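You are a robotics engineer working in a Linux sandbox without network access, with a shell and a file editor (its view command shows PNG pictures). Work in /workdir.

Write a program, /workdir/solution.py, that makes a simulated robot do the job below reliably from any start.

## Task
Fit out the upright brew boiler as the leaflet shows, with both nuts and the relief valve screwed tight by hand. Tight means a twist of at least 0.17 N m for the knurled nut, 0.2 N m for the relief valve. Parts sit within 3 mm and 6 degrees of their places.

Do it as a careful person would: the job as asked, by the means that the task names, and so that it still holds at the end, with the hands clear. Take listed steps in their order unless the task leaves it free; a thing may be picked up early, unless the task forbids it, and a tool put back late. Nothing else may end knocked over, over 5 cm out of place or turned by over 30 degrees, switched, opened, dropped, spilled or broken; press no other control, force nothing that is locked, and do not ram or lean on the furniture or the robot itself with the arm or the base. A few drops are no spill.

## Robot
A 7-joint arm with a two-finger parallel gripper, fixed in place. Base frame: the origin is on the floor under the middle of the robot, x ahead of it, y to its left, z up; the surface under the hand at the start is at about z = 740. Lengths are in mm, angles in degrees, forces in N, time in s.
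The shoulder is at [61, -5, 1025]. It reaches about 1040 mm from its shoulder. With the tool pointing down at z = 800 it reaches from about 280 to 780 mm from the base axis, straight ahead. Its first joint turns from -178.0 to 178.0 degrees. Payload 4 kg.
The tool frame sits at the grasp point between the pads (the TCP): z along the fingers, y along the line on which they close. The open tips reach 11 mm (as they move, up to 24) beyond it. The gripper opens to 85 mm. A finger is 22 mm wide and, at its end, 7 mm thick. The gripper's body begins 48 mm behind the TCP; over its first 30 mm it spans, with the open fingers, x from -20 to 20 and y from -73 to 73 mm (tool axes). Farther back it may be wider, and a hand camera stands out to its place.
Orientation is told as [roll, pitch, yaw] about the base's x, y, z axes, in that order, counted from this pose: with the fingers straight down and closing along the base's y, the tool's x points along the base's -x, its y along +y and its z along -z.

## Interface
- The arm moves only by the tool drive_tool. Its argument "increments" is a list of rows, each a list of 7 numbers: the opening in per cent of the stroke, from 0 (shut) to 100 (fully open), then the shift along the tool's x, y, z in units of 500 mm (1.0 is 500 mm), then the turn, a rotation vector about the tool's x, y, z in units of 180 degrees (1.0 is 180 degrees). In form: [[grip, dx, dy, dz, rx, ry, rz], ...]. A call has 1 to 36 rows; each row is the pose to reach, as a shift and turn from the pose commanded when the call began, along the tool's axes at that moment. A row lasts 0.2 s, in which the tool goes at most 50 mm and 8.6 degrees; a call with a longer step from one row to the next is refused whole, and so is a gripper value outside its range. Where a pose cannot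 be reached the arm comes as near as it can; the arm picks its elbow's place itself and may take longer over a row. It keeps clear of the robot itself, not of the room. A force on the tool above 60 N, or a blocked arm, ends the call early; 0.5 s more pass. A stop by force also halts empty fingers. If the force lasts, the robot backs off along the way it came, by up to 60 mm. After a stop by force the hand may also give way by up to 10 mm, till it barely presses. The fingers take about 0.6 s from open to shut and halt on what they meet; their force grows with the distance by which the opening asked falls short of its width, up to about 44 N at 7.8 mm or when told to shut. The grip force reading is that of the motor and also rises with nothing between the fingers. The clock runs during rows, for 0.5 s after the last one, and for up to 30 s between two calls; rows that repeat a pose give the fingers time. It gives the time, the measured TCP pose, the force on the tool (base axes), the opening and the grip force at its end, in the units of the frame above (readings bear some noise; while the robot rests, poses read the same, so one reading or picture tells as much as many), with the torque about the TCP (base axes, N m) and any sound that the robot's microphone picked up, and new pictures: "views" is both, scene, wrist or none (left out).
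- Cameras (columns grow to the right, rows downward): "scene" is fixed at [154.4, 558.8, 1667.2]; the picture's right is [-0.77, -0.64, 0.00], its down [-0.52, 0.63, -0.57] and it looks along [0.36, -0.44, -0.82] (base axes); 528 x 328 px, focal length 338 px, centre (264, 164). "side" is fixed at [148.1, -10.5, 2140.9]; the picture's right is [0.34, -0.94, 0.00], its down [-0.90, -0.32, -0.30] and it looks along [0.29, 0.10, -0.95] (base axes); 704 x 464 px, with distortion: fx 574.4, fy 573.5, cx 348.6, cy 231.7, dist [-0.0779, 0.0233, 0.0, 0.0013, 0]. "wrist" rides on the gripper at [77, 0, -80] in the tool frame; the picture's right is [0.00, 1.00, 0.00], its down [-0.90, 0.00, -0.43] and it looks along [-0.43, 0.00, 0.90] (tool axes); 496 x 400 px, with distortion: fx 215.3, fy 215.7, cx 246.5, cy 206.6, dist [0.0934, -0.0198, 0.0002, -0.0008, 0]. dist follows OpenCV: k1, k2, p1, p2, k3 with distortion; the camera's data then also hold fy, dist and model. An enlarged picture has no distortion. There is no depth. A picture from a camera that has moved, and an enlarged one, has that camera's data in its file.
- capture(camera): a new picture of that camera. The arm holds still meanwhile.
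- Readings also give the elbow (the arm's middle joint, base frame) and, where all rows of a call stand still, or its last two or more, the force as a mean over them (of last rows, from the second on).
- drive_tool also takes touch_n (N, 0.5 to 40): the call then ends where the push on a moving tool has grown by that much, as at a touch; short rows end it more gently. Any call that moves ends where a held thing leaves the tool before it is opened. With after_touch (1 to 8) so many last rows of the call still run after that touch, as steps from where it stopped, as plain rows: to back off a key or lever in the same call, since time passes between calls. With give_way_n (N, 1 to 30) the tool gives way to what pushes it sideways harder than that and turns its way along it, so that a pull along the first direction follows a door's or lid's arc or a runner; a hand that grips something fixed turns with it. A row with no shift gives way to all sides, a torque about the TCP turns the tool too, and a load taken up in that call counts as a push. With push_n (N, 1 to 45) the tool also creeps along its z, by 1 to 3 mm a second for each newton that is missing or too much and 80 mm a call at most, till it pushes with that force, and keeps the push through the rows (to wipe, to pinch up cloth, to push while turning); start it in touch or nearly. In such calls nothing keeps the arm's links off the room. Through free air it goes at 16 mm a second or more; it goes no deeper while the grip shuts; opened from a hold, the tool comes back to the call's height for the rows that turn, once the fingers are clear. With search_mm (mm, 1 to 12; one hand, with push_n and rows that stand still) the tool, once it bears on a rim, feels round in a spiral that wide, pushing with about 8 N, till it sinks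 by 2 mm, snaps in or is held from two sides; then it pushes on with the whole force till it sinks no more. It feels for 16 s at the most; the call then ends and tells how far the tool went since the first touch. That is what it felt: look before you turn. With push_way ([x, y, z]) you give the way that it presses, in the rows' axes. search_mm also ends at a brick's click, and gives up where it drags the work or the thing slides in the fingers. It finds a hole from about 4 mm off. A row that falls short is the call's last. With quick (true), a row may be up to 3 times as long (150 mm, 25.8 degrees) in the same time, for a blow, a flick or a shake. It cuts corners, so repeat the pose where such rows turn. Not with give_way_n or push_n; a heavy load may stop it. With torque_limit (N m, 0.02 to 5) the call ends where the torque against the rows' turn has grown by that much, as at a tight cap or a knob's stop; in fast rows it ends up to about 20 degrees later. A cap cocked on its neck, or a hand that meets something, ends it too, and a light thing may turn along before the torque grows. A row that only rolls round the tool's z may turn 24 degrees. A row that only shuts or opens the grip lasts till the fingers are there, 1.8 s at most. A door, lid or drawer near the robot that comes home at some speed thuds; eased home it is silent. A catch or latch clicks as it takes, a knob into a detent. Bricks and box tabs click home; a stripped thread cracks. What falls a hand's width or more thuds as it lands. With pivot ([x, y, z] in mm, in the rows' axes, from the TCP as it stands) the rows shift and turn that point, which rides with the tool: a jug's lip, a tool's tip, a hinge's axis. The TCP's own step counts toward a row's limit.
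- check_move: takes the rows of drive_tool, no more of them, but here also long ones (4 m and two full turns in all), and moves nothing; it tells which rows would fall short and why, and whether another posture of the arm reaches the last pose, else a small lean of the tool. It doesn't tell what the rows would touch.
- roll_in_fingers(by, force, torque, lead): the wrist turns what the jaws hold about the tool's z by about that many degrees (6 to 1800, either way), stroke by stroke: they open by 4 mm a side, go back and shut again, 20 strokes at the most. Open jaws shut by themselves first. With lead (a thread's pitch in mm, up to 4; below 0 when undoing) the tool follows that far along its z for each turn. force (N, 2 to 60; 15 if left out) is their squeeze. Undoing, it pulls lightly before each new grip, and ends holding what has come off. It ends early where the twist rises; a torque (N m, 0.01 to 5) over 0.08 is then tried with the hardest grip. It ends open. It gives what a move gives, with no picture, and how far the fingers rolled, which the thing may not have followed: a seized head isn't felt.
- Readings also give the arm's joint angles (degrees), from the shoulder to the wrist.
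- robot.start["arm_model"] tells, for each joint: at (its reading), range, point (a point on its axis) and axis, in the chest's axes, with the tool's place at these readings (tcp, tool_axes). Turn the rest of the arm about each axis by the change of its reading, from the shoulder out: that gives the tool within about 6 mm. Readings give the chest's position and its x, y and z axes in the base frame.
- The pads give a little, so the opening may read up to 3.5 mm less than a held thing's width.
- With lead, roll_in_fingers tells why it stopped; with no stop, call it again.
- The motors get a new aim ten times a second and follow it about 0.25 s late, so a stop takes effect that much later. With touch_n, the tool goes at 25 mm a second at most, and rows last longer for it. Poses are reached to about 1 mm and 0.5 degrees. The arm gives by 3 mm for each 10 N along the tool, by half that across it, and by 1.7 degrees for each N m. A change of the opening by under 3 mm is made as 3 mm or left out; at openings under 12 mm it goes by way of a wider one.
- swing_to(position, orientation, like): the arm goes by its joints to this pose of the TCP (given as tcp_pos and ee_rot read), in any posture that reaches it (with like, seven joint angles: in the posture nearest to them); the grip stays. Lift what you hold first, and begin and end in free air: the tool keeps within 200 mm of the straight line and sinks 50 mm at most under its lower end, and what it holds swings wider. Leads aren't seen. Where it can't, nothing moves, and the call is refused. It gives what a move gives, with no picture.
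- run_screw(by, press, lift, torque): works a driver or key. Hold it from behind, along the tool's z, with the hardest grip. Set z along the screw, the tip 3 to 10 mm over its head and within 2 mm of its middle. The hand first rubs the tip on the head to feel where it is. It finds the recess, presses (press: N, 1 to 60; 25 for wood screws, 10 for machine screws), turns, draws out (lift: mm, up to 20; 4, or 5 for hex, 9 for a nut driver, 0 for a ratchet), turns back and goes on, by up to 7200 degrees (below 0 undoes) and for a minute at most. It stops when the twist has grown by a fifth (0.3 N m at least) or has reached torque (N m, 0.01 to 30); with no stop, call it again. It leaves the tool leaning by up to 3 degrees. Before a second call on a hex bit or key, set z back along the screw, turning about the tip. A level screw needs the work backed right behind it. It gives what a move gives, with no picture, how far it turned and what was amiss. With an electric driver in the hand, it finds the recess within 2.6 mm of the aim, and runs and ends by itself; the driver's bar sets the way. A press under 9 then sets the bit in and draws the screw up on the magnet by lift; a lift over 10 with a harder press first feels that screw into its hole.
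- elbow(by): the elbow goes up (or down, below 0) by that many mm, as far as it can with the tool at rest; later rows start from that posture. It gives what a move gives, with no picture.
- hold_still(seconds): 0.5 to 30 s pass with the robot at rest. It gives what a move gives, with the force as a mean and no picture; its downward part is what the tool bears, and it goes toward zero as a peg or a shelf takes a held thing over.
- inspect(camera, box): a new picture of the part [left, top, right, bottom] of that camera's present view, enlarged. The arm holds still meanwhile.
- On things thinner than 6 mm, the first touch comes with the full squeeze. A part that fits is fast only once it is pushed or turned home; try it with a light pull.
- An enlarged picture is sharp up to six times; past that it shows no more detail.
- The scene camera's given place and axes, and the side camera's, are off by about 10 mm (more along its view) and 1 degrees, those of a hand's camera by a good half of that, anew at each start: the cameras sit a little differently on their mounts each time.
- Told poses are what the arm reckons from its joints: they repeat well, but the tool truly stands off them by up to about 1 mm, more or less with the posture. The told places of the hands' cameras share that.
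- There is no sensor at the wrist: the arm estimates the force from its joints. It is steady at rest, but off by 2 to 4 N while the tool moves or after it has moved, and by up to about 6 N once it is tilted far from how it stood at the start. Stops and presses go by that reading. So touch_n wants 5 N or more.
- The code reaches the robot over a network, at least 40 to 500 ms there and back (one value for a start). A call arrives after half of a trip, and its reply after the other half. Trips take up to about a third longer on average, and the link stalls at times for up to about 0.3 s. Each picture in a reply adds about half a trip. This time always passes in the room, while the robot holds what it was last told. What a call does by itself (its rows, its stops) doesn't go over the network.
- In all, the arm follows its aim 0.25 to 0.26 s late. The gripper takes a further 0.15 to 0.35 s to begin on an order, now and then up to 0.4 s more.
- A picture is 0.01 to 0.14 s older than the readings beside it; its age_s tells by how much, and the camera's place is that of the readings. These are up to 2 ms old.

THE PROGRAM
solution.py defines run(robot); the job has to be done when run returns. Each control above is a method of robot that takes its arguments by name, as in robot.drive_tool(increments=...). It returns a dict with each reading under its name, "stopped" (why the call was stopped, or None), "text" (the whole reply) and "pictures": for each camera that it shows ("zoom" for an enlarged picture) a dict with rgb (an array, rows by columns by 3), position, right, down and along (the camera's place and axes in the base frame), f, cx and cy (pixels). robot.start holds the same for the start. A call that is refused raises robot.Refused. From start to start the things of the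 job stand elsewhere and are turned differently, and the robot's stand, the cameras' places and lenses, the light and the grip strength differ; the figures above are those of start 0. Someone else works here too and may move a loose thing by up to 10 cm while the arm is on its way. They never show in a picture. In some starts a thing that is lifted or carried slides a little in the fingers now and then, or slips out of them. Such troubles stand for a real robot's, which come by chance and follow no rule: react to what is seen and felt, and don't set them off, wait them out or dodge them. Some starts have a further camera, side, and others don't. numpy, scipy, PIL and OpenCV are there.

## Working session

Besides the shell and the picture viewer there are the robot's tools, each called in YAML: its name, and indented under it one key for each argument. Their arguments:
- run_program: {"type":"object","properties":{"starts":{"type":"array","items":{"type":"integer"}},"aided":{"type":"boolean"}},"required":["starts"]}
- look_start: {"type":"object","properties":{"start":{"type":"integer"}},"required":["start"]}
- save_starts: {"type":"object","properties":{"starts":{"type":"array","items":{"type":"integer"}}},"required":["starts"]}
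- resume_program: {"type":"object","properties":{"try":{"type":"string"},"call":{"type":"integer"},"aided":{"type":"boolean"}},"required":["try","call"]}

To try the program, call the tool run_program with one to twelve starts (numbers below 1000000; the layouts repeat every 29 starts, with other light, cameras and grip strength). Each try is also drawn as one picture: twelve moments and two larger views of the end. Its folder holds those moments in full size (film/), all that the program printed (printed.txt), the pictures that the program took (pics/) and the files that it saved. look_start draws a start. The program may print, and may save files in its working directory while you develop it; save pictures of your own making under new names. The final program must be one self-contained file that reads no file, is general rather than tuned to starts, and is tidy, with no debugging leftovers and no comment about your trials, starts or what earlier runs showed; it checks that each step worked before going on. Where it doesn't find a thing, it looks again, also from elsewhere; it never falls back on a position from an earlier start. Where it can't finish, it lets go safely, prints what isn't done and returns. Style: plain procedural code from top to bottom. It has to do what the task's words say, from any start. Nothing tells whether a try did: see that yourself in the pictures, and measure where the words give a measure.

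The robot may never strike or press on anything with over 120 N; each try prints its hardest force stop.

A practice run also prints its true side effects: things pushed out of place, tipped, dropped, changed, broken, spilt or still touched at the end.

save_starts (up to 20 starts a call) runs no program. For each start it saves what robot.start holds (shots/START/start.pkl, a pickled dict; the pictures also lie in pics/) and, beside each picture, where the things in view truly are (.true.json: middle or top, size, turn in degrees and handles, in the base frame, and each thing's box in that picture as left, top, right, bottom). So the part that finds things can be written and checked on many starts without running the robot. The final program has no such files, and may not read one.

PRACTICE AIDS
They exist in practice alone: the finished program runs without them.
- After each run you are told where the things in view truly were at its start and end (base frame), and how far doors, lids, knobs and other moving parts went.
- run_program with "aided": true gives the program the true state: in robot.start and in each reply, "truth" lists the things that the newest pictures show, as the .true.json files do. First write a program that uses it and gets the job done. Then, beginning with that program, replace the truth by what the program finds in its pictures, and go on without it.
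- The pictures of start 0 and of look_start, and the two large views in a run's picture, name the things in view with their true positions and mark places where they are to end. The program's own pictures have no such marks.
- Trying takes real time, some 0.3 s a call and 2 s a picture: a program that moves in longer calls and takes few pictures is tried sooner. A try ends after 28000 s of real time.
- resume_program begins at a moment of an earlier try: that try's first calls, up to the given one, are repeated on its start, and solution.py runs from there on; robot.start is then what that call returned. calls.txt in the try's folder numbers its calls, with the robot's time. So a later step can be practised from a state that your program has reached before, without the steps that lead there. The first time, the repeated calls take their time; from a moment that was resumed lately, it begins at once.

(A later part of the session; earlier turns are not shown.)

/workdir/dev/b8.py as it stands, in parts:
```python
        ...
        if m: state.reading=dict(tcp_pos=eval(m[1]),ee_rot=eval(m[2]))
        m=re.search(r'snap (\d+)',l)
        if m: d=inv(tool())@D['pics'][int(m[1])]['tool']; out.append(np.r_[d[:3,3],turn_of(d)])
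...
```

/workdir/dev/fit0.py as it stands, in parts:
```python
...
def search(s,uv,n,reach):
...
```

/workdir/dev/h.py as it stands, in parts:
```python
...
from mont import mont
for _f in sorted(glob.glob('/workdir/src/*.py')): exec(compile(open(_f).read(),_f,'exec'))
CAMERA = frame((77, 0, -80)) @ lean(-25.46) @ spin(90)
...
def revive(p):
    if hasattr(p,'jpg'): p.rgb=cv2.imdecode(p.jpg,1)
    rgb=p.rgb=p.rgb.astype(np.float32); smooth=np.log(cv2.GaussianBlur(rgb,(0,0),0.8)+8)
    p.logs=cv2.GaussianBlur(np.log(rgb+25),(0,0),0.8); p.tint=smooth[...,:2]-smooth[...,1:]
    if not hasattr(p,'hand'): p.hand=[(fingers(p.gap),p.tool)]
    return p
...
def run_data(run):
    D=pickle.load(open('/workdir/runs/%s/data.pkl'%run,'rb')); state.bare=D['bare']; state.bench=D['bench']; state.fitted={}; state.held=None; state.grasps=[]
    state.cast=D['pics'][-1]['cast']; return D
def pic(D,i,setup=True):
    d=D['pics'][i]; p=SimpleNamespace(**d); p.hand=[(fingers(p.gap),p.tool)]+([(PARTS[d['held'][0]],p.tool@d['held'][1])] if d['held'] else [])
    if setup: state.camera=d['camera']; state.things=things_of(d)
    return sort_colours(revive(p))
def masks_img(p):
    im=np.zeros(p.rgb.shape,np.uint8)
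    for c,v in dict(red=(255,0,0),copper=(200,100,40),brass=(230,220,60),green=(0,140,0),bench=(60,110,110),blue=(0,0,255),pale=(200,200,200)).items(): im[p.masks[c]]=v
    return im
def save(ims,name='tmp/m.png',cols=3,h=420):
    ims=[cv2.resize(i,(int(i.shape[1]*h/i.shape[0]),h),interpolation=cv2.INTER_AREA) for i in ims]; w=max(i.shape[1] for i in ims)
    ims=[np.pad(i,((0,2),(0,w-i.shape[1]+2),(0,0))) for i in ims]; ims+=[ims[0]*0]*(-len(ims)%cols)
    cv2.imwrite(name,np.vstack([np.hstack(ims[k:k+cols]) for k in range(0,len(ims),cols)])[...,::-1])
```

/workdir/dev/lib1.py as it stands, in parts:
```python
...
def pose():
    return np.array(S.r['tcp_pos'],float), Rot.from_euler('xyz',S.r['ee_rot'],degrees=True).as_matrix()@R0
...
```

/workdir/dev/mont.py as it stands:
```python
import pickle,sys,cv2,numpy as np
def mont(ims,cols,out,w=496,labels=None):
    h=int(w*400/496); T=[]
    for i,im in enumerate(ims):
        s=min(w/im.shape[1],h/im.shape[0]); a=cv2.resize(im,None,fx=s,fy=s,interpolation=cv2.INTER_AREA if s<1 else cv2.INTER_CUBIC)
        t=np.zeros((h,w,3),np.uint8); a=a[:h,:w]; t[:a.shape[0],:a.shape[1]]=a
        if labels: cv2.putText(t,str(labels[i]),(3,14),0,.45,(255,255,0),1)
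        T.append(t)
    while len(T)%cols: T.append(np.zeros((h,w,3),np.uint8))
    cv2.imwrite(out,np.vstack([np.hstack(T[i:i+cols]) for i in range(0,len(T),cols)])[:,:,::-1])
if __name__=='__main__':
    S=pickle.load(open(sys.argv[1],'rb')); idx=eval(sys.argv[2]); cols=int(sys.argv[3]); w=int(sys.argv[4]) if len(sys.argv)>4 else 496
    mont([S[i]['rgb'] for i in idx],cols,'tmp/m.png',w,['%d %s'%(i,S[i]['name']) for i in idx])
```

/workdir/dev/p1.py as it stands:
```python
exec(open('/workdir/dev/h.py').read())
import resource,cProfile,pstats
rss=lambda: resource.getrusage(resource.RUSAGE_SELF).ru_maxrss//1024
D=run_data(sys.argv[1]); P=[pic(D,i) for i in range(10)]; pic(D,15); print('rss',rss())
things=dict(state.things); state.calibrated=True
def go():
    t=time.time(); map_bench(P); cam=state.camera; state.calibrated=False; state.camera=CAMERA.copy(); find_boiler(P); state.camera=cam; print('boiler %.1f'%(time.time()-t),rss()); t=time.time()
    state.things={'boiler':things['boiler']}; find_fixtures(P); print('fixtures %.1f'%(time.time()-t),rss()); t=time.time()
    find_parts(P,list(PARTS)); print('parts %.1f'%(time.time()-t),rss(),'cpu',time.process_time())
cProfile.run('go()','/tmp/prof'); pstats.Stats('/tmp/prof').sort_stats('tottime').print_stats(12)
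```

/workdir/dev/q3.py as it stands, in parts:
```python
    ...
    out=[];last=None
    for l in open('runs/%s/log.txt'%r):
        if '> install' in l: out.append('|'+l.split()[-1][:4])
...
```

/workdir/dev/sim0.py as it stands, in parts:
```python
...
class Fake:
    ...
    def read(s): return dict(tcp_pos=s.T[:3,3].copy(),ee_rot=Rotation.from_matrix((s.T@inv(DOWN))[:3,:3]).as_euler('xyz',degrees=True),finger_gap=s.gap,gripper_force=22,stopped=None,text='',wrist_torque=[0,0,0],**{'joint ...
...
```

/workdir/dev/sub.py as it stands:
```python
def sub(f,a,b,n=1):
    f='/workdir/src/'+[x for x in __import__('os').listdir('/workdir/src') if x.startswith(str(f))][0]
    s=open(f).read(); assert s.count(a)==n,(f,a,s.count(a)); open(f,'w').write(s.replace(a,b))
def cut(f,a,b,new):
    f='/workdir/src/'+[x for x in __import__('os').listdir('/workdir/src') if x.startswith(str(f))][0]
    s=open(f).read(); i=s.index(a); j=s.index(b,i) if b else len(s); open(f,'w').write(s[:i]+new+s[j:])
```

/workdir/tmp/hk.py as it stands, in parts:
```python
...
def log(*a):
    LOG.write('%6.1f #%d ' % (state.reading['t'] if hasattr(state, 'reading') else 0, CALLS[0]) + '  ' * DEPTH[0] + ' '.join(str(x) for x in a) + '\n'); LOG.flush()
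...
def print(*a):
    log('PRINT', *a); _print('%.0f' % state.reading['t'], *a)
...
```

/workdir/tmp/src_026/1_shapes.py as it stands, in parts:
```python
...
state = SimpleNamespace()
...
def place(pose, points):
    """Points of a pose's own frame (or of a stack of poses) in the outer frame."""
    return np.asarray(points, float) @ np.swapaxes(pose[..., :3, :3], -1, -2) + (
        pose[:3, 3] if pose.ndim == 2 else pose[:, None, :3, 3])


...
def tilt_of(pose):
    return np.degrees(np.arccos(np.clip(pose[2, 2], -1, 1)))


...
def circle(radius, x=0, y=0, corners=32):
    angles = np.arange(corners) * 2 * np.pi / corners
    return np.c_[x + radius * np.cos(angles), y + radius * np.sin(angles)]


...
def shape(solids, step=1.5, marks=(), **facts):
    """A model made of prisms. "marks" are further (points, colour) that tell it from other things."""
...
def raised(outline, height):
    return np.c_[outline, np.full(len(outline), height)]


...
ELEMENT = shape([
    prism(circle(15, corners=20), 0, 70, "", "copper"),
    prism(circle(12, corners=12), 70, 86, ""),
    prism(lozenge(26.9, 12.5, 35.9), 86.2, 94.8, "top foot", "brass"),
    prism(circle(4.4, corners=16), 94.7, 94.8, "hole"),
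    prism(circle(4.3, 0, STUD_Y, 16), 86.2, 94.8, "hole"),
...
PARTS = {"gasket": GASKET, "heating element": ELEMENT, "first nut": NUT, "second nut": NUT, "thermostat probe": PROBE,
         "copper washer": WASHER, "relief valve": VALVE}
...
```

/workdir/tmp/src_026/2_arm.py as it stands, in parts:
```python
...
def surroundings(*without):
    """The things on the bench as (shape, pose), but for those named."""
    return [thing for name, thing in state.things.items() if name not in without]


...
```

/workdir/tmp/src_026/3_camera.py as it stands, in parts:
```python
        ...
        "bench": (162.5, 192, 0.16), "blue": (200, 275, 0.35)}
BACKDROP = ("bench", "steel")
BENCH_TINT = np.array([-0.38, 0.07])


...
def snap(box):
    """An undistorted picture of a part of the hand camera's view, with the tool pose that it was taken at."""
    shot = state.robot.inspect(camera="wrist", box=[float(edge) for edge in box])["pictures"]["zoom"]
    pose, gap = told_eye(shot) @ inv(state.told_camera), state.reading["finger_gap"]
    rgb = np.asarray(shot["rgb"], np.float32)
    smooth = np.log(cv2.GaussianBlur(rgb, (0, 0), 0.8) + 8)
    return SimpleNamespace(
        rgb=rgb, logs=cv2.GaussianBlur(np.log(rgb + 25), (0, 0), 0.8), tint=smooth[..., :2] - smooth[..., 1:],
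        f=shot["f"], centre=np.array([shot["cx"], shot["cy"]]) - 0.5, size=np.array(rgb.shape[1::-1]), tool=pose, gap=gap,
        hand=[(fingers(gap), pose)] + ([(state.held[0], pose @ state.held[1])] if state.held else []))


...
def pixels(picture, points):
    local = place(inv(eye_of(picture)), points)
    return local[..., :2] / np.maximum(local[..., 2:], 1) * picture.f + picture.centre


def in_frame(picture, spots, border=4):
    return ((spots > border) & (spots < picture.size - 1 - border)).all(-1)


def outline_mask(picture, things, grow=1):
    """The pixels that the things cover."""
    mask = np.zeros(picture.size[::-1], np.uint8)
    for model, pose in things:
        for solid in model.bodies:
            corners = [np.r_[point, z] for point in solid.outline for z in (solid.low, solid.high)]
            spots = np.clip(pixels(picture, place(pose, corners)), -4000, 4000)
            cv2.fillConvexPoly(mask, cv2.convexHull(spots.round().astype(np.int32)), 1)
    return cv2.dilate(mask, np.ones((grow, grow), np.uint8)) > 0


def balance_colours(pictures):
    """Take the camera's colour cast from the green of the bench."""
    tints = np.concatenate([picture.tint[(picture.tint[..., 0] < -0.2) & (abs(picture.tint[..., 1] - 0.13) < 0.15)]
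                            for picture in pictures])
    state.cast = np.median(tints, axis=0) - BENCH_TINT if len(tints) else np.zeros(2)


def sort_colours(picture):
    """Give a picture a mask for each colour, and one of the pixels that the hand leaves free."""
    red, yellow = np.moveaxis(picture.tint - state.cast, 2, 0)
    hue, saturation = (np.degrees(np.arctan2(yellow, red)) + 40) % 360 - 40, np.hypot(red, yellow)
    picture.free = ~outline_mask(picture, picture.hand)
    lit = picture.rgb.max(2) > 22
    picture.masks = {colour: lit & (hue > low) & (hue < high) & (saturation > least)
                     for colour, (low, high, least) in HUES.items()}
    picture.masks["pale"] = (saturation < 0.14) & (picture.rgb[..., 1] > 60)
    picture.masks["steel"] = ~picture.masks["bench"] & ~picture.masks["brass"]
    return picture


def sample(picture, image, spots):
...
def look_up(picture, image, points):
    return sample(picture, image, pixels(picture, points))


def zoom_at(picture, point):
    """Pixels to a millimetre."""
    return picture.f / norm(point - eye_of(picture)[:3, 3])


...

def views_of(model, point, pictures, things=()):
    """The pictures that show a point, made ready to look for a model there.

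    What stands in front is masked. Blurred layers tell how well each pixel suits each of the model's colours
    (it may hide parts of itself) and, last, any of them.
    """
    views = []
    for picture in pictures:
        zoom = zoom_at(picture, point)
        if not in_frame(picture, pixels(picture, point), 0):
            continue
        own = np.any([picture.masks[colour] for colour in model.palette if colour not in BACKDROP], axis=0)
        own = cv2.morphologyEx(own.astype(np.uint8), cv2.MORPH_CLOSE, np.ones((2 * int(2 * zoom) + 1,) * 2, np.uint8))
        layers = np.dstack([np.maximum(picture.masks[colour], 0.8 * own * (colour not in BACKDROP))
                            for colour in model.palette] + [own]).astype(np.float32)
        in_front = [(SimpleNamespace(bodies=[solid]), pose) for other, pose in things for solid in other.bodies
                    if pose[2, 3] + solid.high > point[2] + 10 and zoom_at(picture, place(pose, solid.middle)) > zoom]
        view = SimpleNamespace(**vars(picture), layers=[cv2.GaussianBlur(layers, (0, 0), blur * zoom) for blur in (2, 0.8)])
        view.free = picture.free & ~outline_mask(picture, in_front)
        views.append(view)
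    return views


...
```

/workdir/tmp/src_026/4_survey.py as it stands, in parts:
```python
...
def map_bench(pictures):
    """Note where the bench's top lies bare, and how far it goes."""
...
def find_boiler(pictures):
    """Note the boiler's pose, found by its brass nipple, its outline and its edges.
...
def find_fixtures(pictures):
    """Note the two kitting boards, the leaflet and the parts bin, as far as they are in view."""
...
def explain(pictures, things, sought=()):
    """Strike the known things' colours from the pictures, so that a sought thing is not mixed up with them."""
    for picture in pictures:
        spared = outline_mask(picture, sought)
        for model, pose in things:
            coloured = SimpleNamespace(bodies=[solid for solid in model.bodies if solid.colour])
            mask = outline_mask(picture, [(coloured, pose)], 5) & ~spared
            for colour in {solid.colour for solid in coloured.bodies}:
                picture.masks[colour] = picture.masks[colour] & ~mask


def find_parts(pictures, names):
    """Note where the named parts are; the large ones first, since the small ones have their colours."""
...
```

```bash
cd /workdir && cat > dev/g1.py <<'E'
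exec(open('/workdir/dev/h.py').read())
import os
for run in sys.argv[1:]:
    if not os.path.exists('runs/%s/data.pkl'%run): continue
    D=run_data(run); pic(D,15); th=dict(state.things); cam=state.camera; T=D['pics'][0]['truth']
    nuts={tuple(t['centre']) for d in D['pics'][:10] for t in d['truth'] or [] if 'nut' in t['name'] and t['tilt']==0}
    wash={tuple(t['centre']) for d in D['pics'][:10] for t in d['truth'] or [] if 'washer' in t['name']}
    N=[];B=[];W=[]
    for i in range(10):
        p=pic(D,i,False)
        for S,L,r,z in ((nuts,N,7.5,6),(wash,W,9.3,1)):
          for c in S:
            v,ok=look_up(p,p.rgb,raised(circle(r,c[0],c[1],12),c[2]+z))
            if ok.all(): L.append(np.median(v,0))
        for n,(m,w) in th.items():
            if n.startswith('board'):
                v,ok=look_up(p,p.rgb,place(w,raised(circle(25,20,-50,12),8)))
                if ok.all(): B.append(np.median(v,0))
    f=lambda L:' '.join('%d,%d,%d'%tuple(v) for v in sorted(L,key=lambda v:-v[2])[:3])
    print(run,'cast',state.cast,'| nut',f(N),'| board',f(B),'| wash',f(W))
E
python3 dev/g1.py $(ls runs | grep -E "^(026|027|018)")
```

```text
018_start0 cast [0.   0.06] | nut 246,214,126 229,194,114 171,151,94 | board 196,195,185 192,191,181 191,189,180 | wash 190,139,114 210,145,110 214,139,97
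018_start15 cast [0.03 0.05] | nut 254,254,165 254,253,158 248,240,152 | board 255,255,255 255,255,253 253,253,242 | wash 235,189,148 243,191,143 248,195,134
018_start19 cast [0.03 0.05] | nut 245,221,144 252,234,143 252,222,133 | board 194,192,182 190,187,177 187,185,175 | wash 187,132,97 207,132,92 208,127,83
018_start4 cast [-0.06  0.  ] | nut 255,254,196 252,253,193 247,236,161 | board 237,250,252 233,246,248 214,228,227 | wash 216,175,154 223,178,143 207,149,113
018_start6 cast [-0.    0.04] | nut 250,239,157 253,239,152 255,240,149 | board 196,198,188 193,195,188 193,195,188 | wash 212,152,113 223,148,103 192,123,83
018_start9 cast [-0.01  0.03] | nut 250,246,161 251,247,160 253,249,156 | board 207,214,207 196,203,196 195,200,191 | wash 204,142,107 213,139,92 91,84,77
026_start1 cast [0.04 0.07] | nut 254,221,131 240,207,123 234,202,119 | board 192,184,171 185,177,164 182,173,160 | wash 199,141,108 200,133,93 217,137,88
026_start10 cast [0.02 0.06] | nut 251,223,133 240,216,131 211,181,115 | board 196,193,182 193,191,181 186,184,174 | wash 201,145,116 206,142,103 214,139,92
026_start11 cast [0.04 0.05] | nut 254,253,210 253,254,207 254,253,201 | board 255,255,255 254,254,254 254,254,254 | wash 234,211,160 246,204,134 239,187,134
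026_start2 cast [0.02 0.07] | nut 245,218,136 242,211,127 247,211,123 | board 192,188,175 188,183,171 187,181,169 | wash 199,141,110 207,140,101 199,124,82
026_start3 cast [-0.06  0.03] | nut 184,188,176 215,202,134 217,203,130 | board 158,167,164 157,165,162 152,161,158 | wash 176,135,114 171,127,97 179,124,94
026_start5 cast [0.07 0.08] | nut 250,237,156 251,238,153 252,230,150 | board 218,205,189 215,202,186 215,201,185 | wash 236,156,106 214,148,106 226,136,85
026_start7 cast [0.04 0.11] | nut 244,218,139 251,226,137 239,206,119 | board 189,184,165 183,178,160 178,173,154 | wash 200,141,106 205,135,93 197,125,80
026_start8 cast [0.06 0.11] | nut 205,165,97 200,163,89 188,150,83 | board 169,160,146 165,156,142 165,156,142 | wash 176,115,81 176,105,67 170,97,58
027_start29 cast [0.05 0.1 ] | nut 251,210,119 236,195,111 241,194,108 | board 236,225,204 224,215,195 224,214,193 | wash 186,137,107 187,130,99 214,134,89
027_start30 cast [0.01 0.06] | nut 254,243,152 250,232,146 245,225,138 | board 204,201,189 201,198,187 193,191,180 | wash 231,165,120 205,150,115 224,150,101
027_start31 cast [0.05 0.05] | nut 254,236,158 244,223,145 241,210,128 | board 228,221,212 213,207,196 211,204,195 | wash 207,143,111 216,148,108 143,102,84
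027_start33 cast [-0.    0.11] | nut 225,199,126 220,197,118 225,196,112 | board 169,169,153 163,163,148 162,161,146 | wash 180,134,102 177,122,85 193,123,79
027_start34 cast [-0.    0.07] | nut 246,238,159 249,242,151 251,234,142 | board 221,224,209 217,218,204 212,215,200 | wash 189,143,111 215,149,105 208,137,90
027_start35 cast [0.04 0.07] | nut 252,222,133 233,203,130 247,215,126 | board 202,196,183 194,188,175 193,187,174 | wash 196,137,103 203,132,93 184,113,74
027_start36 cast [0.06 0.15] | nut 254,249,160 251,237,141 253,226,125 | board 227,219,189 229,220,187 228,217,185 | wash 222,152,103 233,154,97 244,153,92
027_start38 cast [0.01 0.07] | nut 173,146,88 176,146,84 166,140,83 | board 165,161,151 159,155,146 157,154,144 | wash 135,81,53 109,69,48 71,40,26
027_start39 cast [0.01 0.11] | nut 246,222,124 227,208,116 206,178,97 | board 214,215,194 219,219,193 214,214,189 | wash 199,134,87 171,120,82 192,126,76
027_start40 cast [0.02 0.09] | nut 229,190,112 222,185,104 217,180,102 | board 199,194,176 195,190,175 191,186,168 | wash 203,132,92 120,102,87 144,106,83
```

```bash
cd /workdir && cat > /tmp/t.py <<'E'
exec(open('/workdir/dev/h.py').read())
D=run_data('026_start11'); ims=[]
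for c in ([613,277,757.],[552,37,833.],[537,-107,752.]):
  n=0
  for i in range(10):
    p=pic(D,i); u=pixels(p,np.array(c)); h=30 if c[2]<800 and c[1]>0 else 50
    if in_frame(p,u,h) and n<3:
        n+=1; x,y=u.round().astype(int); cr=lambda a:cv2.resize(a[max(y-h,0):y+h,max(x-h,0):x+h],(240,240),interpolation=cv2.INTER_NEAREST)
        ims+= [cr(p.rgb.astype(np.uint8)),cr(masks_img(p))]
        if c[1]>200: print(p.rgb[y-1,x-16:x+17:2].astype(int).tolist())
save(ims,'tmp/m2.png',cols=6,h=240)
E
python3 /tmp/t.py
```

```text
[[226, 218, 205], [191, 158, 119], [254, 221, 152], [236, 207, 146], [255, 255, 231], [253, 254, 250], [253, 252, 254], [254, 254, 254], [255, 255, 252], [227, 190, 156], [255, 209, 141], [229, 189, 131], [255, 255, 235], [255, 253, 253], [255, 254, 255], [253, 254, 252], [255, 254, 255]]
[[233, 235, 223], [210, 209, 195], [208, 197, 183], [148, 105, 78], [230, 152, 105], [255, 220, 184], [252, 250, 240], [243, 241, 230], [249, 243, 230], [255, 242, 226], [202, 148, 113], [214, 135, 94], [246, 216, 191], [237, 237, 225], [253, 252, 242], [255, 255, 251], [255, 255, 255]]
[[255, 255, 251], [243, 241, 230], [202, 202, 188], [204, 198, 187], [248, 229, 216], [97, 55, 36], [216, 190, 173], [255, 255, 246], [255, 254, 250], [206, 181, 171], [107, 66, 51], [237, 214, 199], [255, 255, 248], [253, 252, 242], [255, 255, 252], [255, 255, 255], [255, 255, 255]]
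```

View /workdir/tmp/m2.png

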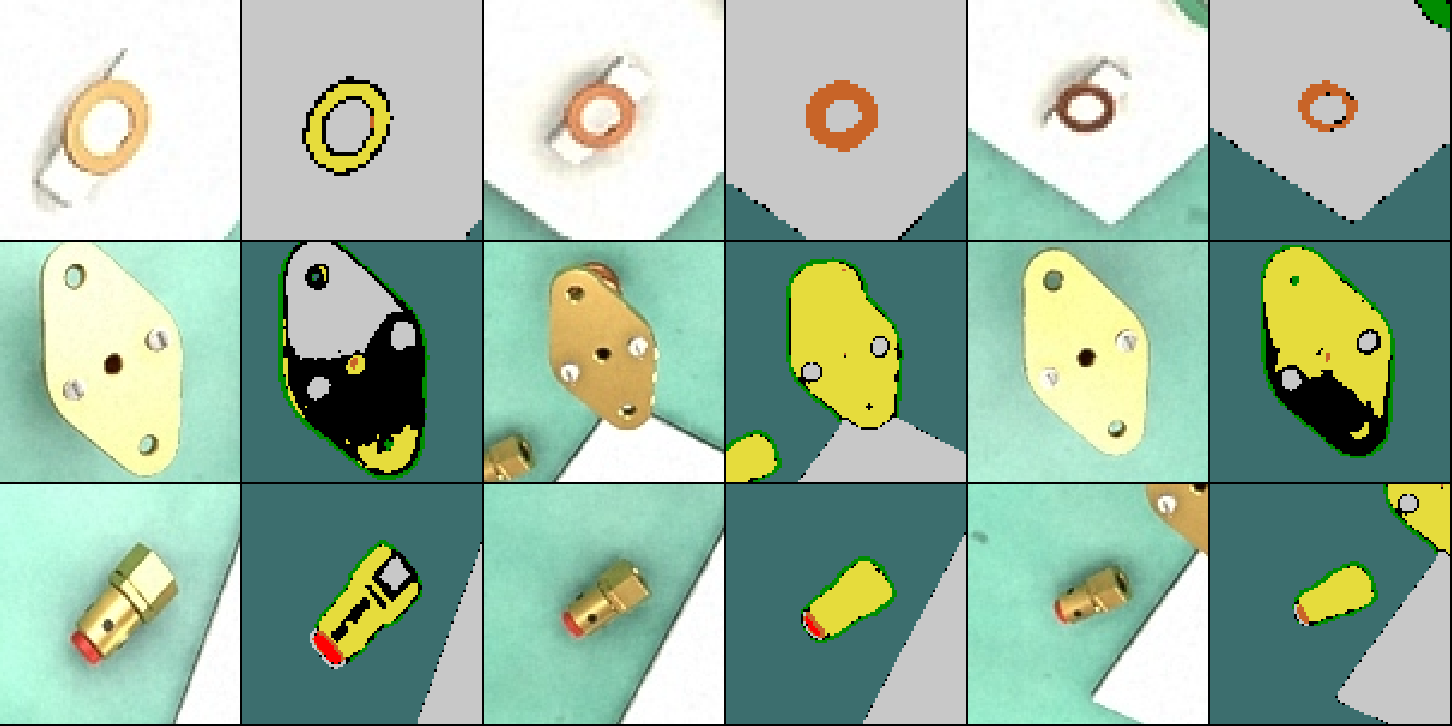

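```bash
cd /workdir && cat > /tmp/ed.py <<'E'
exec(open('/workdir/dev/sub.py').read())
sub(3,'''    picture.masks["pale"] = (saturation < 0.14) & (picture.rgb[..., 1] > 60)
''','''    picture.masks["pale"] = (saturation < 0.14) & (picture.rgb[..., 1] > 60)
    bright = picture.rgb > 222
    picture.masks["copper"] |= bright[..., 0] & (hue > 18) & (hue < 82) & (saturation > 0.13)
    picture.masks["brass"] |= bright[..., 0] & bright[..., 1] & (hue > 50) & (hue < 125) & (saturation > 0.08)
''')
sub(3,'''    """Give a picture a mask for each colour, and one of the pixels that the hand leaves free."""
''','''    """Give a picture a mask for each colour, and one of the pixels that the hand leaves free.

    Where they mirror a lamp, copper looks yellow and brass looks pale.
    """
''')
sub(3,'''    rgb = np.asarray(shot["rgb"], np.float32)
    smooth = np.log(cv2.GaussianBlur(rgb, (0, 0), 0.8) + 8)
    return SimpleNamespace(
        rgb=rgb, logs=cv2.GaussianBlur(np.log(rgb + 25), (0, 0), 0.8), tint=smooth[..., :2] - smooth[..., 1:],
        f=shot["f"], centre=np.array([shot["cx"], shot["cy"]]) - 0.5, size=np.array(rgb.shape[1::-1]), tool=pose, gap=gap,
''','''    rgb = np.asarray(shot["rgb"], np.float32)
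    smooth = np.log(cv2.GaussianBlur(rgb, (0, 0), 0.8) + 8)
    return SimpleNamespace(
        rgb=shot["rgb"], logs=cv2.GaussianBlur(np.log(rgb + 25), (0, 0), 0.8), tint=smooth[..., :2] - smooth[..., 1:],
        f=shot["f"], centre=np.array([shot["cx"], shot["cy"]]) - 0.5, size=np.array(rgb.shape[1::-1]), tool=pose, gap=gap,
''')
sub(3,'''def views_of(model, point, pictures, things=()):
    """The pictures that show a point, made ready to look for a model there.
''','''def cropped(picture, point, radius):
    """The part of a picture that holds a ball around a point."""
    spot, half = pixels(picture, point), 1.5 * radius * zoom_at(picture, point)
    low, high = (np.clip(spot + side * half, 0, picture.size).astype(int) for side in (-1, 1))
    window = np.s_[low[1]:high[1], low[0]:high[0]]
    return SimpleNamespace(
        logs=picture.logs[window], free=picture.free[window], centre=picture.centre - low, size=high - low,
        masks={colour: mask[window] for colour, mask in picture.masks.items()},
        f=picture.f, tool=picture.tool, hand=picture.hand)


def views_of(model, point, pictures, things=()):
    """The pictures that show a point, made ready to look for a model there.
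''')
cut(3,'''    views = []
    for picture in pictures:
        zoom = zoom_at(picture, point)
''','''    return views
''','''    views = [cropped(picture, point, 1.6 * model.radius + 20) for picture in pictures
             if in_frame(picture, pixels(picture, point), 0)]
    for view in views:
        zoom = zoom_at(view, point)
        own = np.any([view.masks[colour] for colour in model.palette if colour not in BACKDROP], axis=0)
        own = cv2.morphologyEx(own.astype(np.uint8), cv2.MORPH_CLOSE, np.ones((2 * int(2 * zoom) + 1,) * 2, np.uint8))
        layers = np.dstack([np.maximum(view.masks[colour], 0.8 * own * (colour not in BACKDROP))
                            for colour in model.palette] + [own]).astype(np.float32)
        view.layers = [cv2.GaussianBlur(layers, (0, 0), blur * zoom) for blur in (2, 0.8)]
        in_front = [(SimpleNamespace(bodies=[solid]), pose) for other, pose in things for solid in other.bodies
                    if pose[2, 3] + solid.high > point[2] + 10 and zoom_at(view, place(pose, solid.middle)) > zoom]
        view.free = view.free & ~outline_mask(view, in_front)
''')
sub(1,'''        for solid in model.bodies:
            room = solid.offsets - 0.2 - local @ solid.normals.T
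            rate = (local_eye - local) @ solid.normals.T
            where = room / np.where(abs(rate) < 1e-9, 1e-9, rate)
            covered |= np.where(rate <= -1e-9, where, 0).max(1) < np.where(rate > -1e-9, where, 1).min(1)
''','''        ways = (local - local_eye) / norm(local - local_eye, axis=1)[:, None]
        for solid in model.bodies:
            toward = solid.middle - local_eye
            near = ~covered & (toward @ toward - (ways @ toward) ** 2 < solid.radius ** 2)
            if near.any():
                room = solid.offsets[:, None] - 0.2 - solid.normals @ local[near].T
                rate = solid.normals @ (local_eye - local[near]).T
                where = room / np.where(abs(rate) < 1e-9, 1e-9, rate)
                covered[near] = np.where(rate <= -1e-9, where, 0).max(0) < np.where(rate > -1e-9, where, 1).min(0)
''')
sub(4,'''            coloured = SimpleNamespace(bodies=[solid for solid in model.bodies if solid.colour])
            mask = outline_mask(picture, [(coloured, pose)], 5) & ~spared
            for colour in {solid.colour for solid in coloured.bodies}:
''','''            coloured = SimpleNamespace(bodies=[solid for solid in model.bodies if solid.colour])
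            mask, colours = outline_mask(picture, [(coloured, pose)], 5) & ~spared, set(model.palette) - set(BACKDROP)
            for colour in colours | METALS if colours & METALS else colours:
''')
sub(3,'''BACKDROP = ("bench", "steel")
''','''BACKDROP = ("bench", "steel")
METALS = {"brass", "copper"}
''')
E
cat dev/sub.py; python3 /tmp/ed.py && sed -n '/^def views_of/,/^def cover/p' src/3_camera.py && python3 dev/p1.py 027_start33 | cut -c1-160 | head -16
```

```text
def sub(f,a,b,n=1):
    f='/workdir/src/'+[x for x in __import__('os').listdir('/workdir/src') if x.startswith(str(f))][0]
    s=open(f).read(); assert s.count(a)==n,(f,a,s.count(a)); open(f,'w').write(s.replace(a,b))
def cut(f,a,b,new):
    f='/workdir/src/'+[x for x in __import__('os').listdir('/workdir/src') if x.startswith(str(f))][0]
    s=open(f).read(); i=s.index(a); j=s.index(b,i) if b else len(s); open(f,'w').write(s[:i]+new+s[j:])
def views_of(model, point, pictures, things=()):
    """The pictures that show a point, made ready to look for a model there.

    What stands in front is masked. Blurred layers tell how well each pixel suits each of the model's colours
    (it may hide parts of itself) and, last, any of them.
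    """
    views = [cropped(picture, point, 1.6 * model.radius + 20) for picture in pictures
             if in_frame(picture, pixels(picture, point), 0)]
    for view in views:
        zoom = zoom_at(view, point)
        own = np.any([view.masks[colour] for colour in model.palette if colour not in BACKDROP], axis=0)
        own = cv2.morphologyEx(own.astype(np.uint8), cv2.MORPH_CLOSE, np.ones((2 * int(2 * zoom) + 1,) * 2, np.uint8))
        layers = np.dstack([np.maximum(view.masks[colour], 0.8 * own * (colour not in BACKDROP))
                            for colour in model.palette] + [own]).astype(np.float32)
        view.layers = [cv2.GaussianBlur(layers, (0, 0), blur * zoom) for blur in (2, 0.8)]
        in_front = [(SimpleNamespace(bodies=[solid]), pose) for other, pose in things for solid in other.bodies
                    if pose[2, 3] + solid.high > point[2] + 10 and zoom_at(view, place(pose, solid.middle)) > zoom]
        view.free = view.free & ~outline_mask(view, in_front)
    return views


def cover(model, poses, views, sharp):
rss 183
boiler 7.0 230
fixtures 1.6 230
parts 10.0 239 cpu 19.464534394
Thu Dec 31 19:13:32 2026    /tmp/prof

         7753538 function calls (7753463 primitive calls) in 18.681 seconds

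   Ordered by: internal time
   List reduced from 260 to 12 due to restriction <12>

   ncalls  tottime  percall  cumtime  percall filename:lineno(function)
   333515    3.486    0.000    3.486    0.000 {method 'reduce' of 'numpy.ufunc' objects}
     6371    2.362    0.000    3.891    0.001 /workdir/src/1_shapes.py:241(hidden)
     5464    1.894    0.000    3.193    0.001 /workdir/src/3_camera.py:216(edge_offsets)
     9682    0.996    0.000    2.346    0.000 /workdir/src/3_camera.py:98(sample)
```

```bash
cd /workdir && cat > dev/ev.py <<'E'
# offline score of survey and close looks: ev.py gain run...
exec(open('/workdir/dev/h.py').read())
import os,re
cv2.setNumThreads(1)
gain=float(sys.argv[1])
def gpic(D,i,setup=True):
    p=pic(D,i,setup)
    if gain!=1:
        del p.jpg; p.rgb=np.clip(p.rgb*gain,0,250); revive(p); sort_colours(p)
    return p
def err(name,pose,truth):
    m=PARTS[name]; c=place(pose,(0,0,50.5) if m is ELEMENT else m.middle)
    T=[t for t in truth if name.split()[-1] in t['name']]
    if not T: return '?'
    t=min(T,key=lambda t:norm(c-t['centre'])); e=norm(c-t['centre']); dt=abs(tilt_of(pose)-(min(t['tilt'],180-t['tilt']) if m.reversible else t['tilt']))
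    return '!(%.0f,%.0f)'%(e,dt) if e>4 or dt>9 else ''
_locate=locate; S=[]
def locate(*a):
    r=_locate(*a); S.append(r[1]); return r
for run in sys.argv[2:]:
    if not os.path.exists('runs/%s/data.pkl'%run): continue
    D=run_data(run); P=[gpic(D,i) for i in range(10)]
    if gain!=1: balance_colours(P); [sort_colours(p) for p in P]
    pic(D,15); boiler=state.things['boiler']; cam=state.camera; truth=[t for d in D['pics'][:10] for t in d['truth'] or []]
    out=[]; map_bench(P)
    if 'B' in os.environ.get('EV',''):
        state.calibrated=False; state.camera=CAMERA.copy()
        try: find_boiler(P); out.append('B%.0f'%norm((state.things['boiler'][1]-boiler[1])[:3,3]))
        except Trouble: out.append('!NOBOILER')
    state.camera=cam; state.calibrated=True; state.things={'boiler':boiler}; find_fixtures(P); S.clear(); find_parts(P,list(PARTS))
    out.append('brd%d'%sum(n.startswith('board') for n in state.things))
    for n,s in zip(sorted(PARTS,key=lambda n:-PARTS[n].radius),S): out.append('%s %.2f%s'%(n.split()[-1][:3],s,err(n,state.things[n][1],truth) if n in state.things else '!MISS'))
    out.append('|'); name=None; ids=[]
    for l in open('runs/%s/log.txt'%run):
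        m=re.search(r'< plan_grasp (.*?) (parking|NONE)',l)
        if m: name=m.group(1); ids=[]
        m=re.search(r'snap (\d+)',l)
        if m: ids.append(int(m.group(1)))
        if '< locate' in l and len(ids)==2 and name:
            Q=[gpic(D,i) for i in ids]; ids=[]
            if name not in state.things: continue
            model,pose=state.things[name]; explain(Q,surroundings(name),[(model,pose)]); r=locate(model,[place(pose,model.anchor)],Q,surroundings(name),pose)
            out.append('%s %.2f%s'%(name.split()[-1][:3],r[1],err(name,r[0],[t for q in Q for t in q.truth or []]) if r[0] is not None else '!MISS'))
    print(run[:3],run[9:],' '.join(out).replace('0.','.'),flush=True)
E
export OPENBLAS_NUM_THREADS=1; R=$(ls runs | grep -E "^(026|027)"); (timeout 570 python3 dev/ev.py 1 $R > tmp/ev1.txt 2>&1 & EV=B timeout 570 python3 dev/ev.py 1.5 $(ls runs | grep -E "^027") > tmp/ev2.txt 2>&1; wait); cat tmp/ev1.txt; echo; cat tmp/ev2.txt
```

```text
026 1 brd2 ele .72 gas .82 pro .54 val .63 nut .85 nut .81 was .87 | gas .80 ele .69 nut .64 nut .62 pro .60 was .76 val .58 val .65
026 10 brd2 ele .56 gas .77 pro .52 val .64 nut .84 nut .83 was .83 | gas .80 ele .57 ele .68 nut .64 nut .64 nut .58
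026 11 brd2 ele .65 gas .76 pro .52 val .68 nut .77 nut .70 was .74 | gas .76 ele .66 nut .54
026 2 brd2 ele .68 gas .76 pro .50 val .54!(6,1) nut .81 nut .72 was .85 | gas .78 ele .68 nut .63 nut .65 pro .71 was .77 val .62 val .62
026 3 brd2 ele .71 gas .81 pro .47 val .62 nut .82 nut .75 was .81 | gas .79 ele .63 nut .55 nut .68 pro .68 was .70 val .59 val .64
026 5 brd2 ele .70 gas .75 pro .55 val .45!(5,10) nut .83 nut .68 was .83 | gas .80 ele .70 nut .58 nut .64 pro .65 pro .66 was .77 was .59 val .61 val .57
026 7 brd2 ele .62 gas .69 pro .36!(10,8) val .60 nut .68 nut .66 was .70 | gas .78 ele .62 nut .58 nut .58 nut .51 nut .52 pro .57 was .67 val .57 val .54
026 8 brd2 ele .70 gas .82 pro .53 val .62 nut .86 nut .68 was .86 | gas .80 ele .65 nut .64 nut .52 pro .67 was .77 val .60
027 29 brd2 ele .64 gas .75 pro .46 val .61 nut .82 nut .78 was .84 | gas .76 ele .66 nut .63 nut .63 pro .67 was .73 val .59
027 30 brd2 ele .70 gas .79 pro .51 val .64 nut .78 nut .73 was .86 | gas .79 ele .67 nut .65 nut .68 pro .67 was .79 val .60
027 31 brd2 ele .63 gas .79 pro .41!(5,5) val .63 nut .80 nut .64 was .87 | gas .80 ele .67 nut .62 nut .64 pro .60 was .74 val .63
027 33 brd2 ele .70 gas .79 pro .52 val .64 nut .82 nut .68 was .76 | gas .76 ele .64 nut .62 nut .66 pro .62 was .77 val .58
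027 34 brd2 ele .71 gas .81 pro .59 val .64 nut .82 nut .71 was .89 | gas .81 ele .68 nut .59 nut .61 pro .61 was .71 val .66
027 35 brd2 ele .67 gas .78 pro .38!(6,5) val .62 nut .82 nut .67 was .86 | gas .80 ele .68 nut .62 nut .63 pro .62 was .70 val .56
027 36 brd2 ele .64 gas .82 pro .43 val .64 nut .79 nut .77 was .85 | gas .79 ele .68 nut .65 nut .63 pro .67 was .80 val .61
027 38 brd2 ele .54 gas .83 pro .58 val .59 nut .87 nut .86 was .77 | gas .78 ele .60 nut .63 nut .67 nut .00!MISS was .78 val .59
027 39 brd2 ele .62 gas .87 pro .51 val .67 nut .87 nut .87 was .89 | gas .81 ele .62 nut .65 nut .65 pro .69 was .75 val .59
027 40 brd2 ele .61 gas .68 pro .41!(5,9) val .60 nut .66 nut .65 was .79 | gas .74 ele .61 nut .60 nut .47 pro .51 was .68 val .57

027 29 B1 brd2 ele .70 gas .72 pro .44 val .61 nut .85 nut .81 was .75 | gas .74 ele .70 nut .61 nut .58 pro .67 was .68 val .60
027 30 B1 brd2 ele .72 gas .79 pro .51 val .65 nut .84 nut .42 was .85 | gas .79 ele .74 nut .65 nut .68 pro .67 was .76 val .61
027 31 B0 brd2 ele .64 gas .78 pro .39!(10,3) val .64 nut .83 nut .58 was .82 | gas .80 ele .62 nut .63 nut .63 pro .61 was .67 val .62
027 33 B1 brd2 ele .74 gas .79 pro .53 val .66 nut .83 nut .72 was .74 | gas .76 ele .66 nut .63 nut .67 pro .64 was .77 val .57
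027 34 B1 brd2 ele .67 gas .80 pro .56 val .63 nut .57 nut .54 was .86 | gas .81 ele .66 nut .58 nut .60 pro .61 was .71 val .66
027 35 B0 brd2 ele .67 gas .76 pro .40!(4,11) val .61 nut .84 nut .70 was .81 | gas .81 ele .66 nut .64 nut .62 pro .59 was .70 val .56
027 36 B1 brd2 ele .54 gas .24!MISS pro .17!MISS val .65 nut .60!(1,56) nut .50 was .05!MISS | gas .80 ele .67 nut .67 nut .68 pro .68 was .73 val .61
027 38 B1 brd2 ele .55 gas .83 pro .57 val .60 nut .88 nut .89 was .78 | gas .79 ele .62 nut .64 nut .69 nut .00!MISS was .78 val .59
027 39 B0 brd2 ele .63 gas .86 pro .51 val .69 nut .90 nut .85 was .88 | gas .81 ele .61 nut .64 nut .63 pro .62 was .76 val .59
027 40 B1 brd2 ele .64 gas .68 pro .41!(9,7) val .61 nut .68 nut .64 was .77 | gas .75 ele .64 nut .58 nut .50 pro .51 was .65 val .58
```

```bash
cd /workdir && cat > /tmp/ed.py <<'E'
exec(open('/workdir/dev/sub.py').read())
sub(3,'''    tints = np.concatenate([picture.tint[(picture.tint[..., 0] < -0.2) & (abs(picture.tint[..., 1] - 0.13) < 0.15)]
                            for picture in pictures])
''','''    tints = np.concatenate([picture.tint[picture.rgb.max(2) < BRIGHT] for picture in pictures])
    tints = tints[(tints[:, 0] < -0.2) & (abs(tints[:, 1] - 0.15) < 0.17)]
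''')
sub(3,'picture.rgb > 222','picture.rgb > BRIGHT')
sub(3,'''METALS = {"brass", "copper"}
''','''METALS = {"brass", "copper"}
BRIGHT = 222
''')
E
python3 /tmp/ed.py; sed -i "s#glob.glob('/workdir/src/\*.py')#glob.glob(__import__('os').environ.get('SRC','/workdir/src')+'/*.py')#" dev/h.py; export OPENBLAS_NUM_THREADS=1; R="026_start2 026_start5 026_start7 027_start35 027_start40"; (SRC=/workdir/tmp/src_026 python3 dev/ev.py 1 $R > tmp/ev1.txt 2>&1 & (python3 dev/ev.py 1 $R; python3 dev/ev.py 1.5 027_start36) > tmp/ev2.txt 2>&1; wait); cat tmp/ev1.txt; echo; cat tmp/ev2.txt; grep -h "< locate" runs/026_start7/log.txt | head -7 | cut -c1-110; grep plan_grasp runs/027_start38/log.txt | cut -c1-150
```

```text
026 2 brd2 ele .68 gas .76 pro .49 val .54!(6,1) nut .82 nut .74 was .85 | gas .78 ele .66 nut .63 nut .65 pro .71 was .77 val .62 val .62
026 5 brd2 ele .67 gas .75 pro .55 val .45!(5,12) nut .78 nut .64 was .83 | gas .80 ele .67 nut .58 nut .64 pro .65 pro .66 was .77 was .55 val .60 val .57
026 7 brd2 ele .61 gas .69 pro .34!(10,8) val .60 nut .68 nut .67 was .69 | gas .78 ele .59 nut .58 nut .58 nut .51 nut .52 pro .60 was .67 val .54 val .56
027 35 brd2 ele .65 gas .78 pro .38!(6,5) val .59 nut .81 nut .66 was .86 | gas .80 ele .66 nut .62 nut .63 pro .62 was .70 val .56
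027 40 brd2 ele .61 gas .68 pro .41!(5,9) val .60 nut .67 nut .65 was .78 | gas .74 ele .61 nut .61 nut .49 pro .51 was .68 val .57

026 2 brd2 ele .68 gas .76 pro .50 val .54!(6,1) nut .81 nut .72 was .85 | gas .78 ele .68 nut .63 nut .65 pro .71 was .77 val .62 val .62
026 5 brd2 ele .70 gas .75 pro .55 val .45!(5,10) nut .83 nut .68 was .83 | gas .80 ele .70 nut .58 nut .64 pro .65 pro .66 was .77 was .59 val .61 val .57
026 7 brd2 ele .62 gas .69 pro .36!(10,8) val .60 nut .68 nut .66 was .70 | gas .78 ele .62 nut .58 nut .58 nut .51 nut .52 pro .57 was .67 val .57 val .54
027 35 brd2 ele .67 gas .78 pro .38!(6,5) val .62 nut .82 nut .67 was .86 | gas .80 ele .68 nut .62 nut .63 pro .62 was .70 val .56
027 40 brd2 ele .61 gas .68 pro .41!(5,9) val .60 nut .66 nut .65 was .79 | gas .74 ele .61 nut .60 nut .47 pro .51 was .68 val .57
027 36 brd2 ele .54 gas .21!MISS pro .14!MISS val .66 nut .55!(1,57) nut .51!(1,58) was .05!MISS | gas .79 ele .66 nut .65 nut .64 pro .70 was .74 val .61
  53.1 #33       < locate heating element [ 643.8 -219.8  794. ] yaw 119.7 tilt 0.0 sure 0.61 truth [([642.0, 
  53.1 #33       < locate gasket [539.6 323.1 757.5] yaw -73.2 tilt 0.0 sure 0.71 truth [([538.0, 323.0, 757.0
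  53.1 #33       < locate thermostat probe [ 565.1 -216.9  797.3] yaw 32.9 tilt 7.0 sure 0.38 truth [([566.0, 
  53.1 #33       < locate relief valve [ 509.6 -162.   757.4] yaw -85.5 tilt 78.4 sure 0.63 truth [([508.0, -1
  53.1 #33       < locate first nut [594.4 205.8 754. ] yaw 0.5 tilt 0.0 sure 0.71 truth [([445.0, 203.0, 754.
  53.1 #33       < locate first nut [445.9 203.1 754. ] yaw -10.3 tilt 0.0 sure 0.68 truth [([445.0, 203.0, 75
  53.1 #33       < locate copper washer [561.2 240.7 757.1] yaw -2.9 tilt 0.0 sure 0.77 truth [([560.0, 240.0,
  65.9 #34 < plan_grasp gasket parking None slant 12 goal [737.9 299.6 773.8] spare 12 flat 0 cpu 0.1
  72.8 #38 < plan_grasp heating element parking tilt 0 slant 18 goal [ 726.6 -268.2  771.9] spare 12 flat 0 cpu 0.5
  82.8 #42 < plan_grasp first nut parking None slant 6 goal [550.7 264.4 767.7] spare 12 flat 0 cpu 1.0
  92.7 #46 < plan_grasp second nut parking None slant 0 goal [625.6 105.9 765.8] spare 12 flat 0 cpu 0.1
  97.5 #50 < plan_grasp NONE cpu 14.6
 124.4 #54 < plan_grasp copper washer parking None slant 0 goal [725.4 215.1 777.8] spare 12 flat 0 cpu 0.2
 133.4 #58 < plan_grasp relief valve parking tilt 93 slant 15 goal [ 592.8 -213.2  778.4] spare 12 flat 0 cpu 4.8
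```

```bash
cd /workdir && cat > /tmp/t.py <<'E'
exec(open('/workdir/dev/h.py').read())
ims=[]
for run,gain,ids in (('027_start36',1.5,(2,3,8)),('026_start11',1,(2,3,8))):
    D=run_data(run); P=[]
    for i in range(10):
        p=pic(D,i); del p.jpg; p.rgb=np.clip(p.rgb*gain,0,250 if gain>1 else 255); P.append(revive(p))
    c=state.cast; balance_colours(P); print(c,state.cast,[int(np.median(p.rgb[...,1])) for p in P])
    for i in ids: ims+=[P[i].rgb.astype(np.uint8),masks_img(sort_colours(P[i]))]
save(ims,cols=6,h=270)
E
python3 /tmp/t.py
```

```text
[0.06 0.15] [0.02 0.17] [207, 237, 229, 250, 250, 225, 228, 217, 229, 243]
[0.04 0.05] [0.02 0.06] [199, 180, 179, 185, 213, 242, 192, 200, 204, 210]
```

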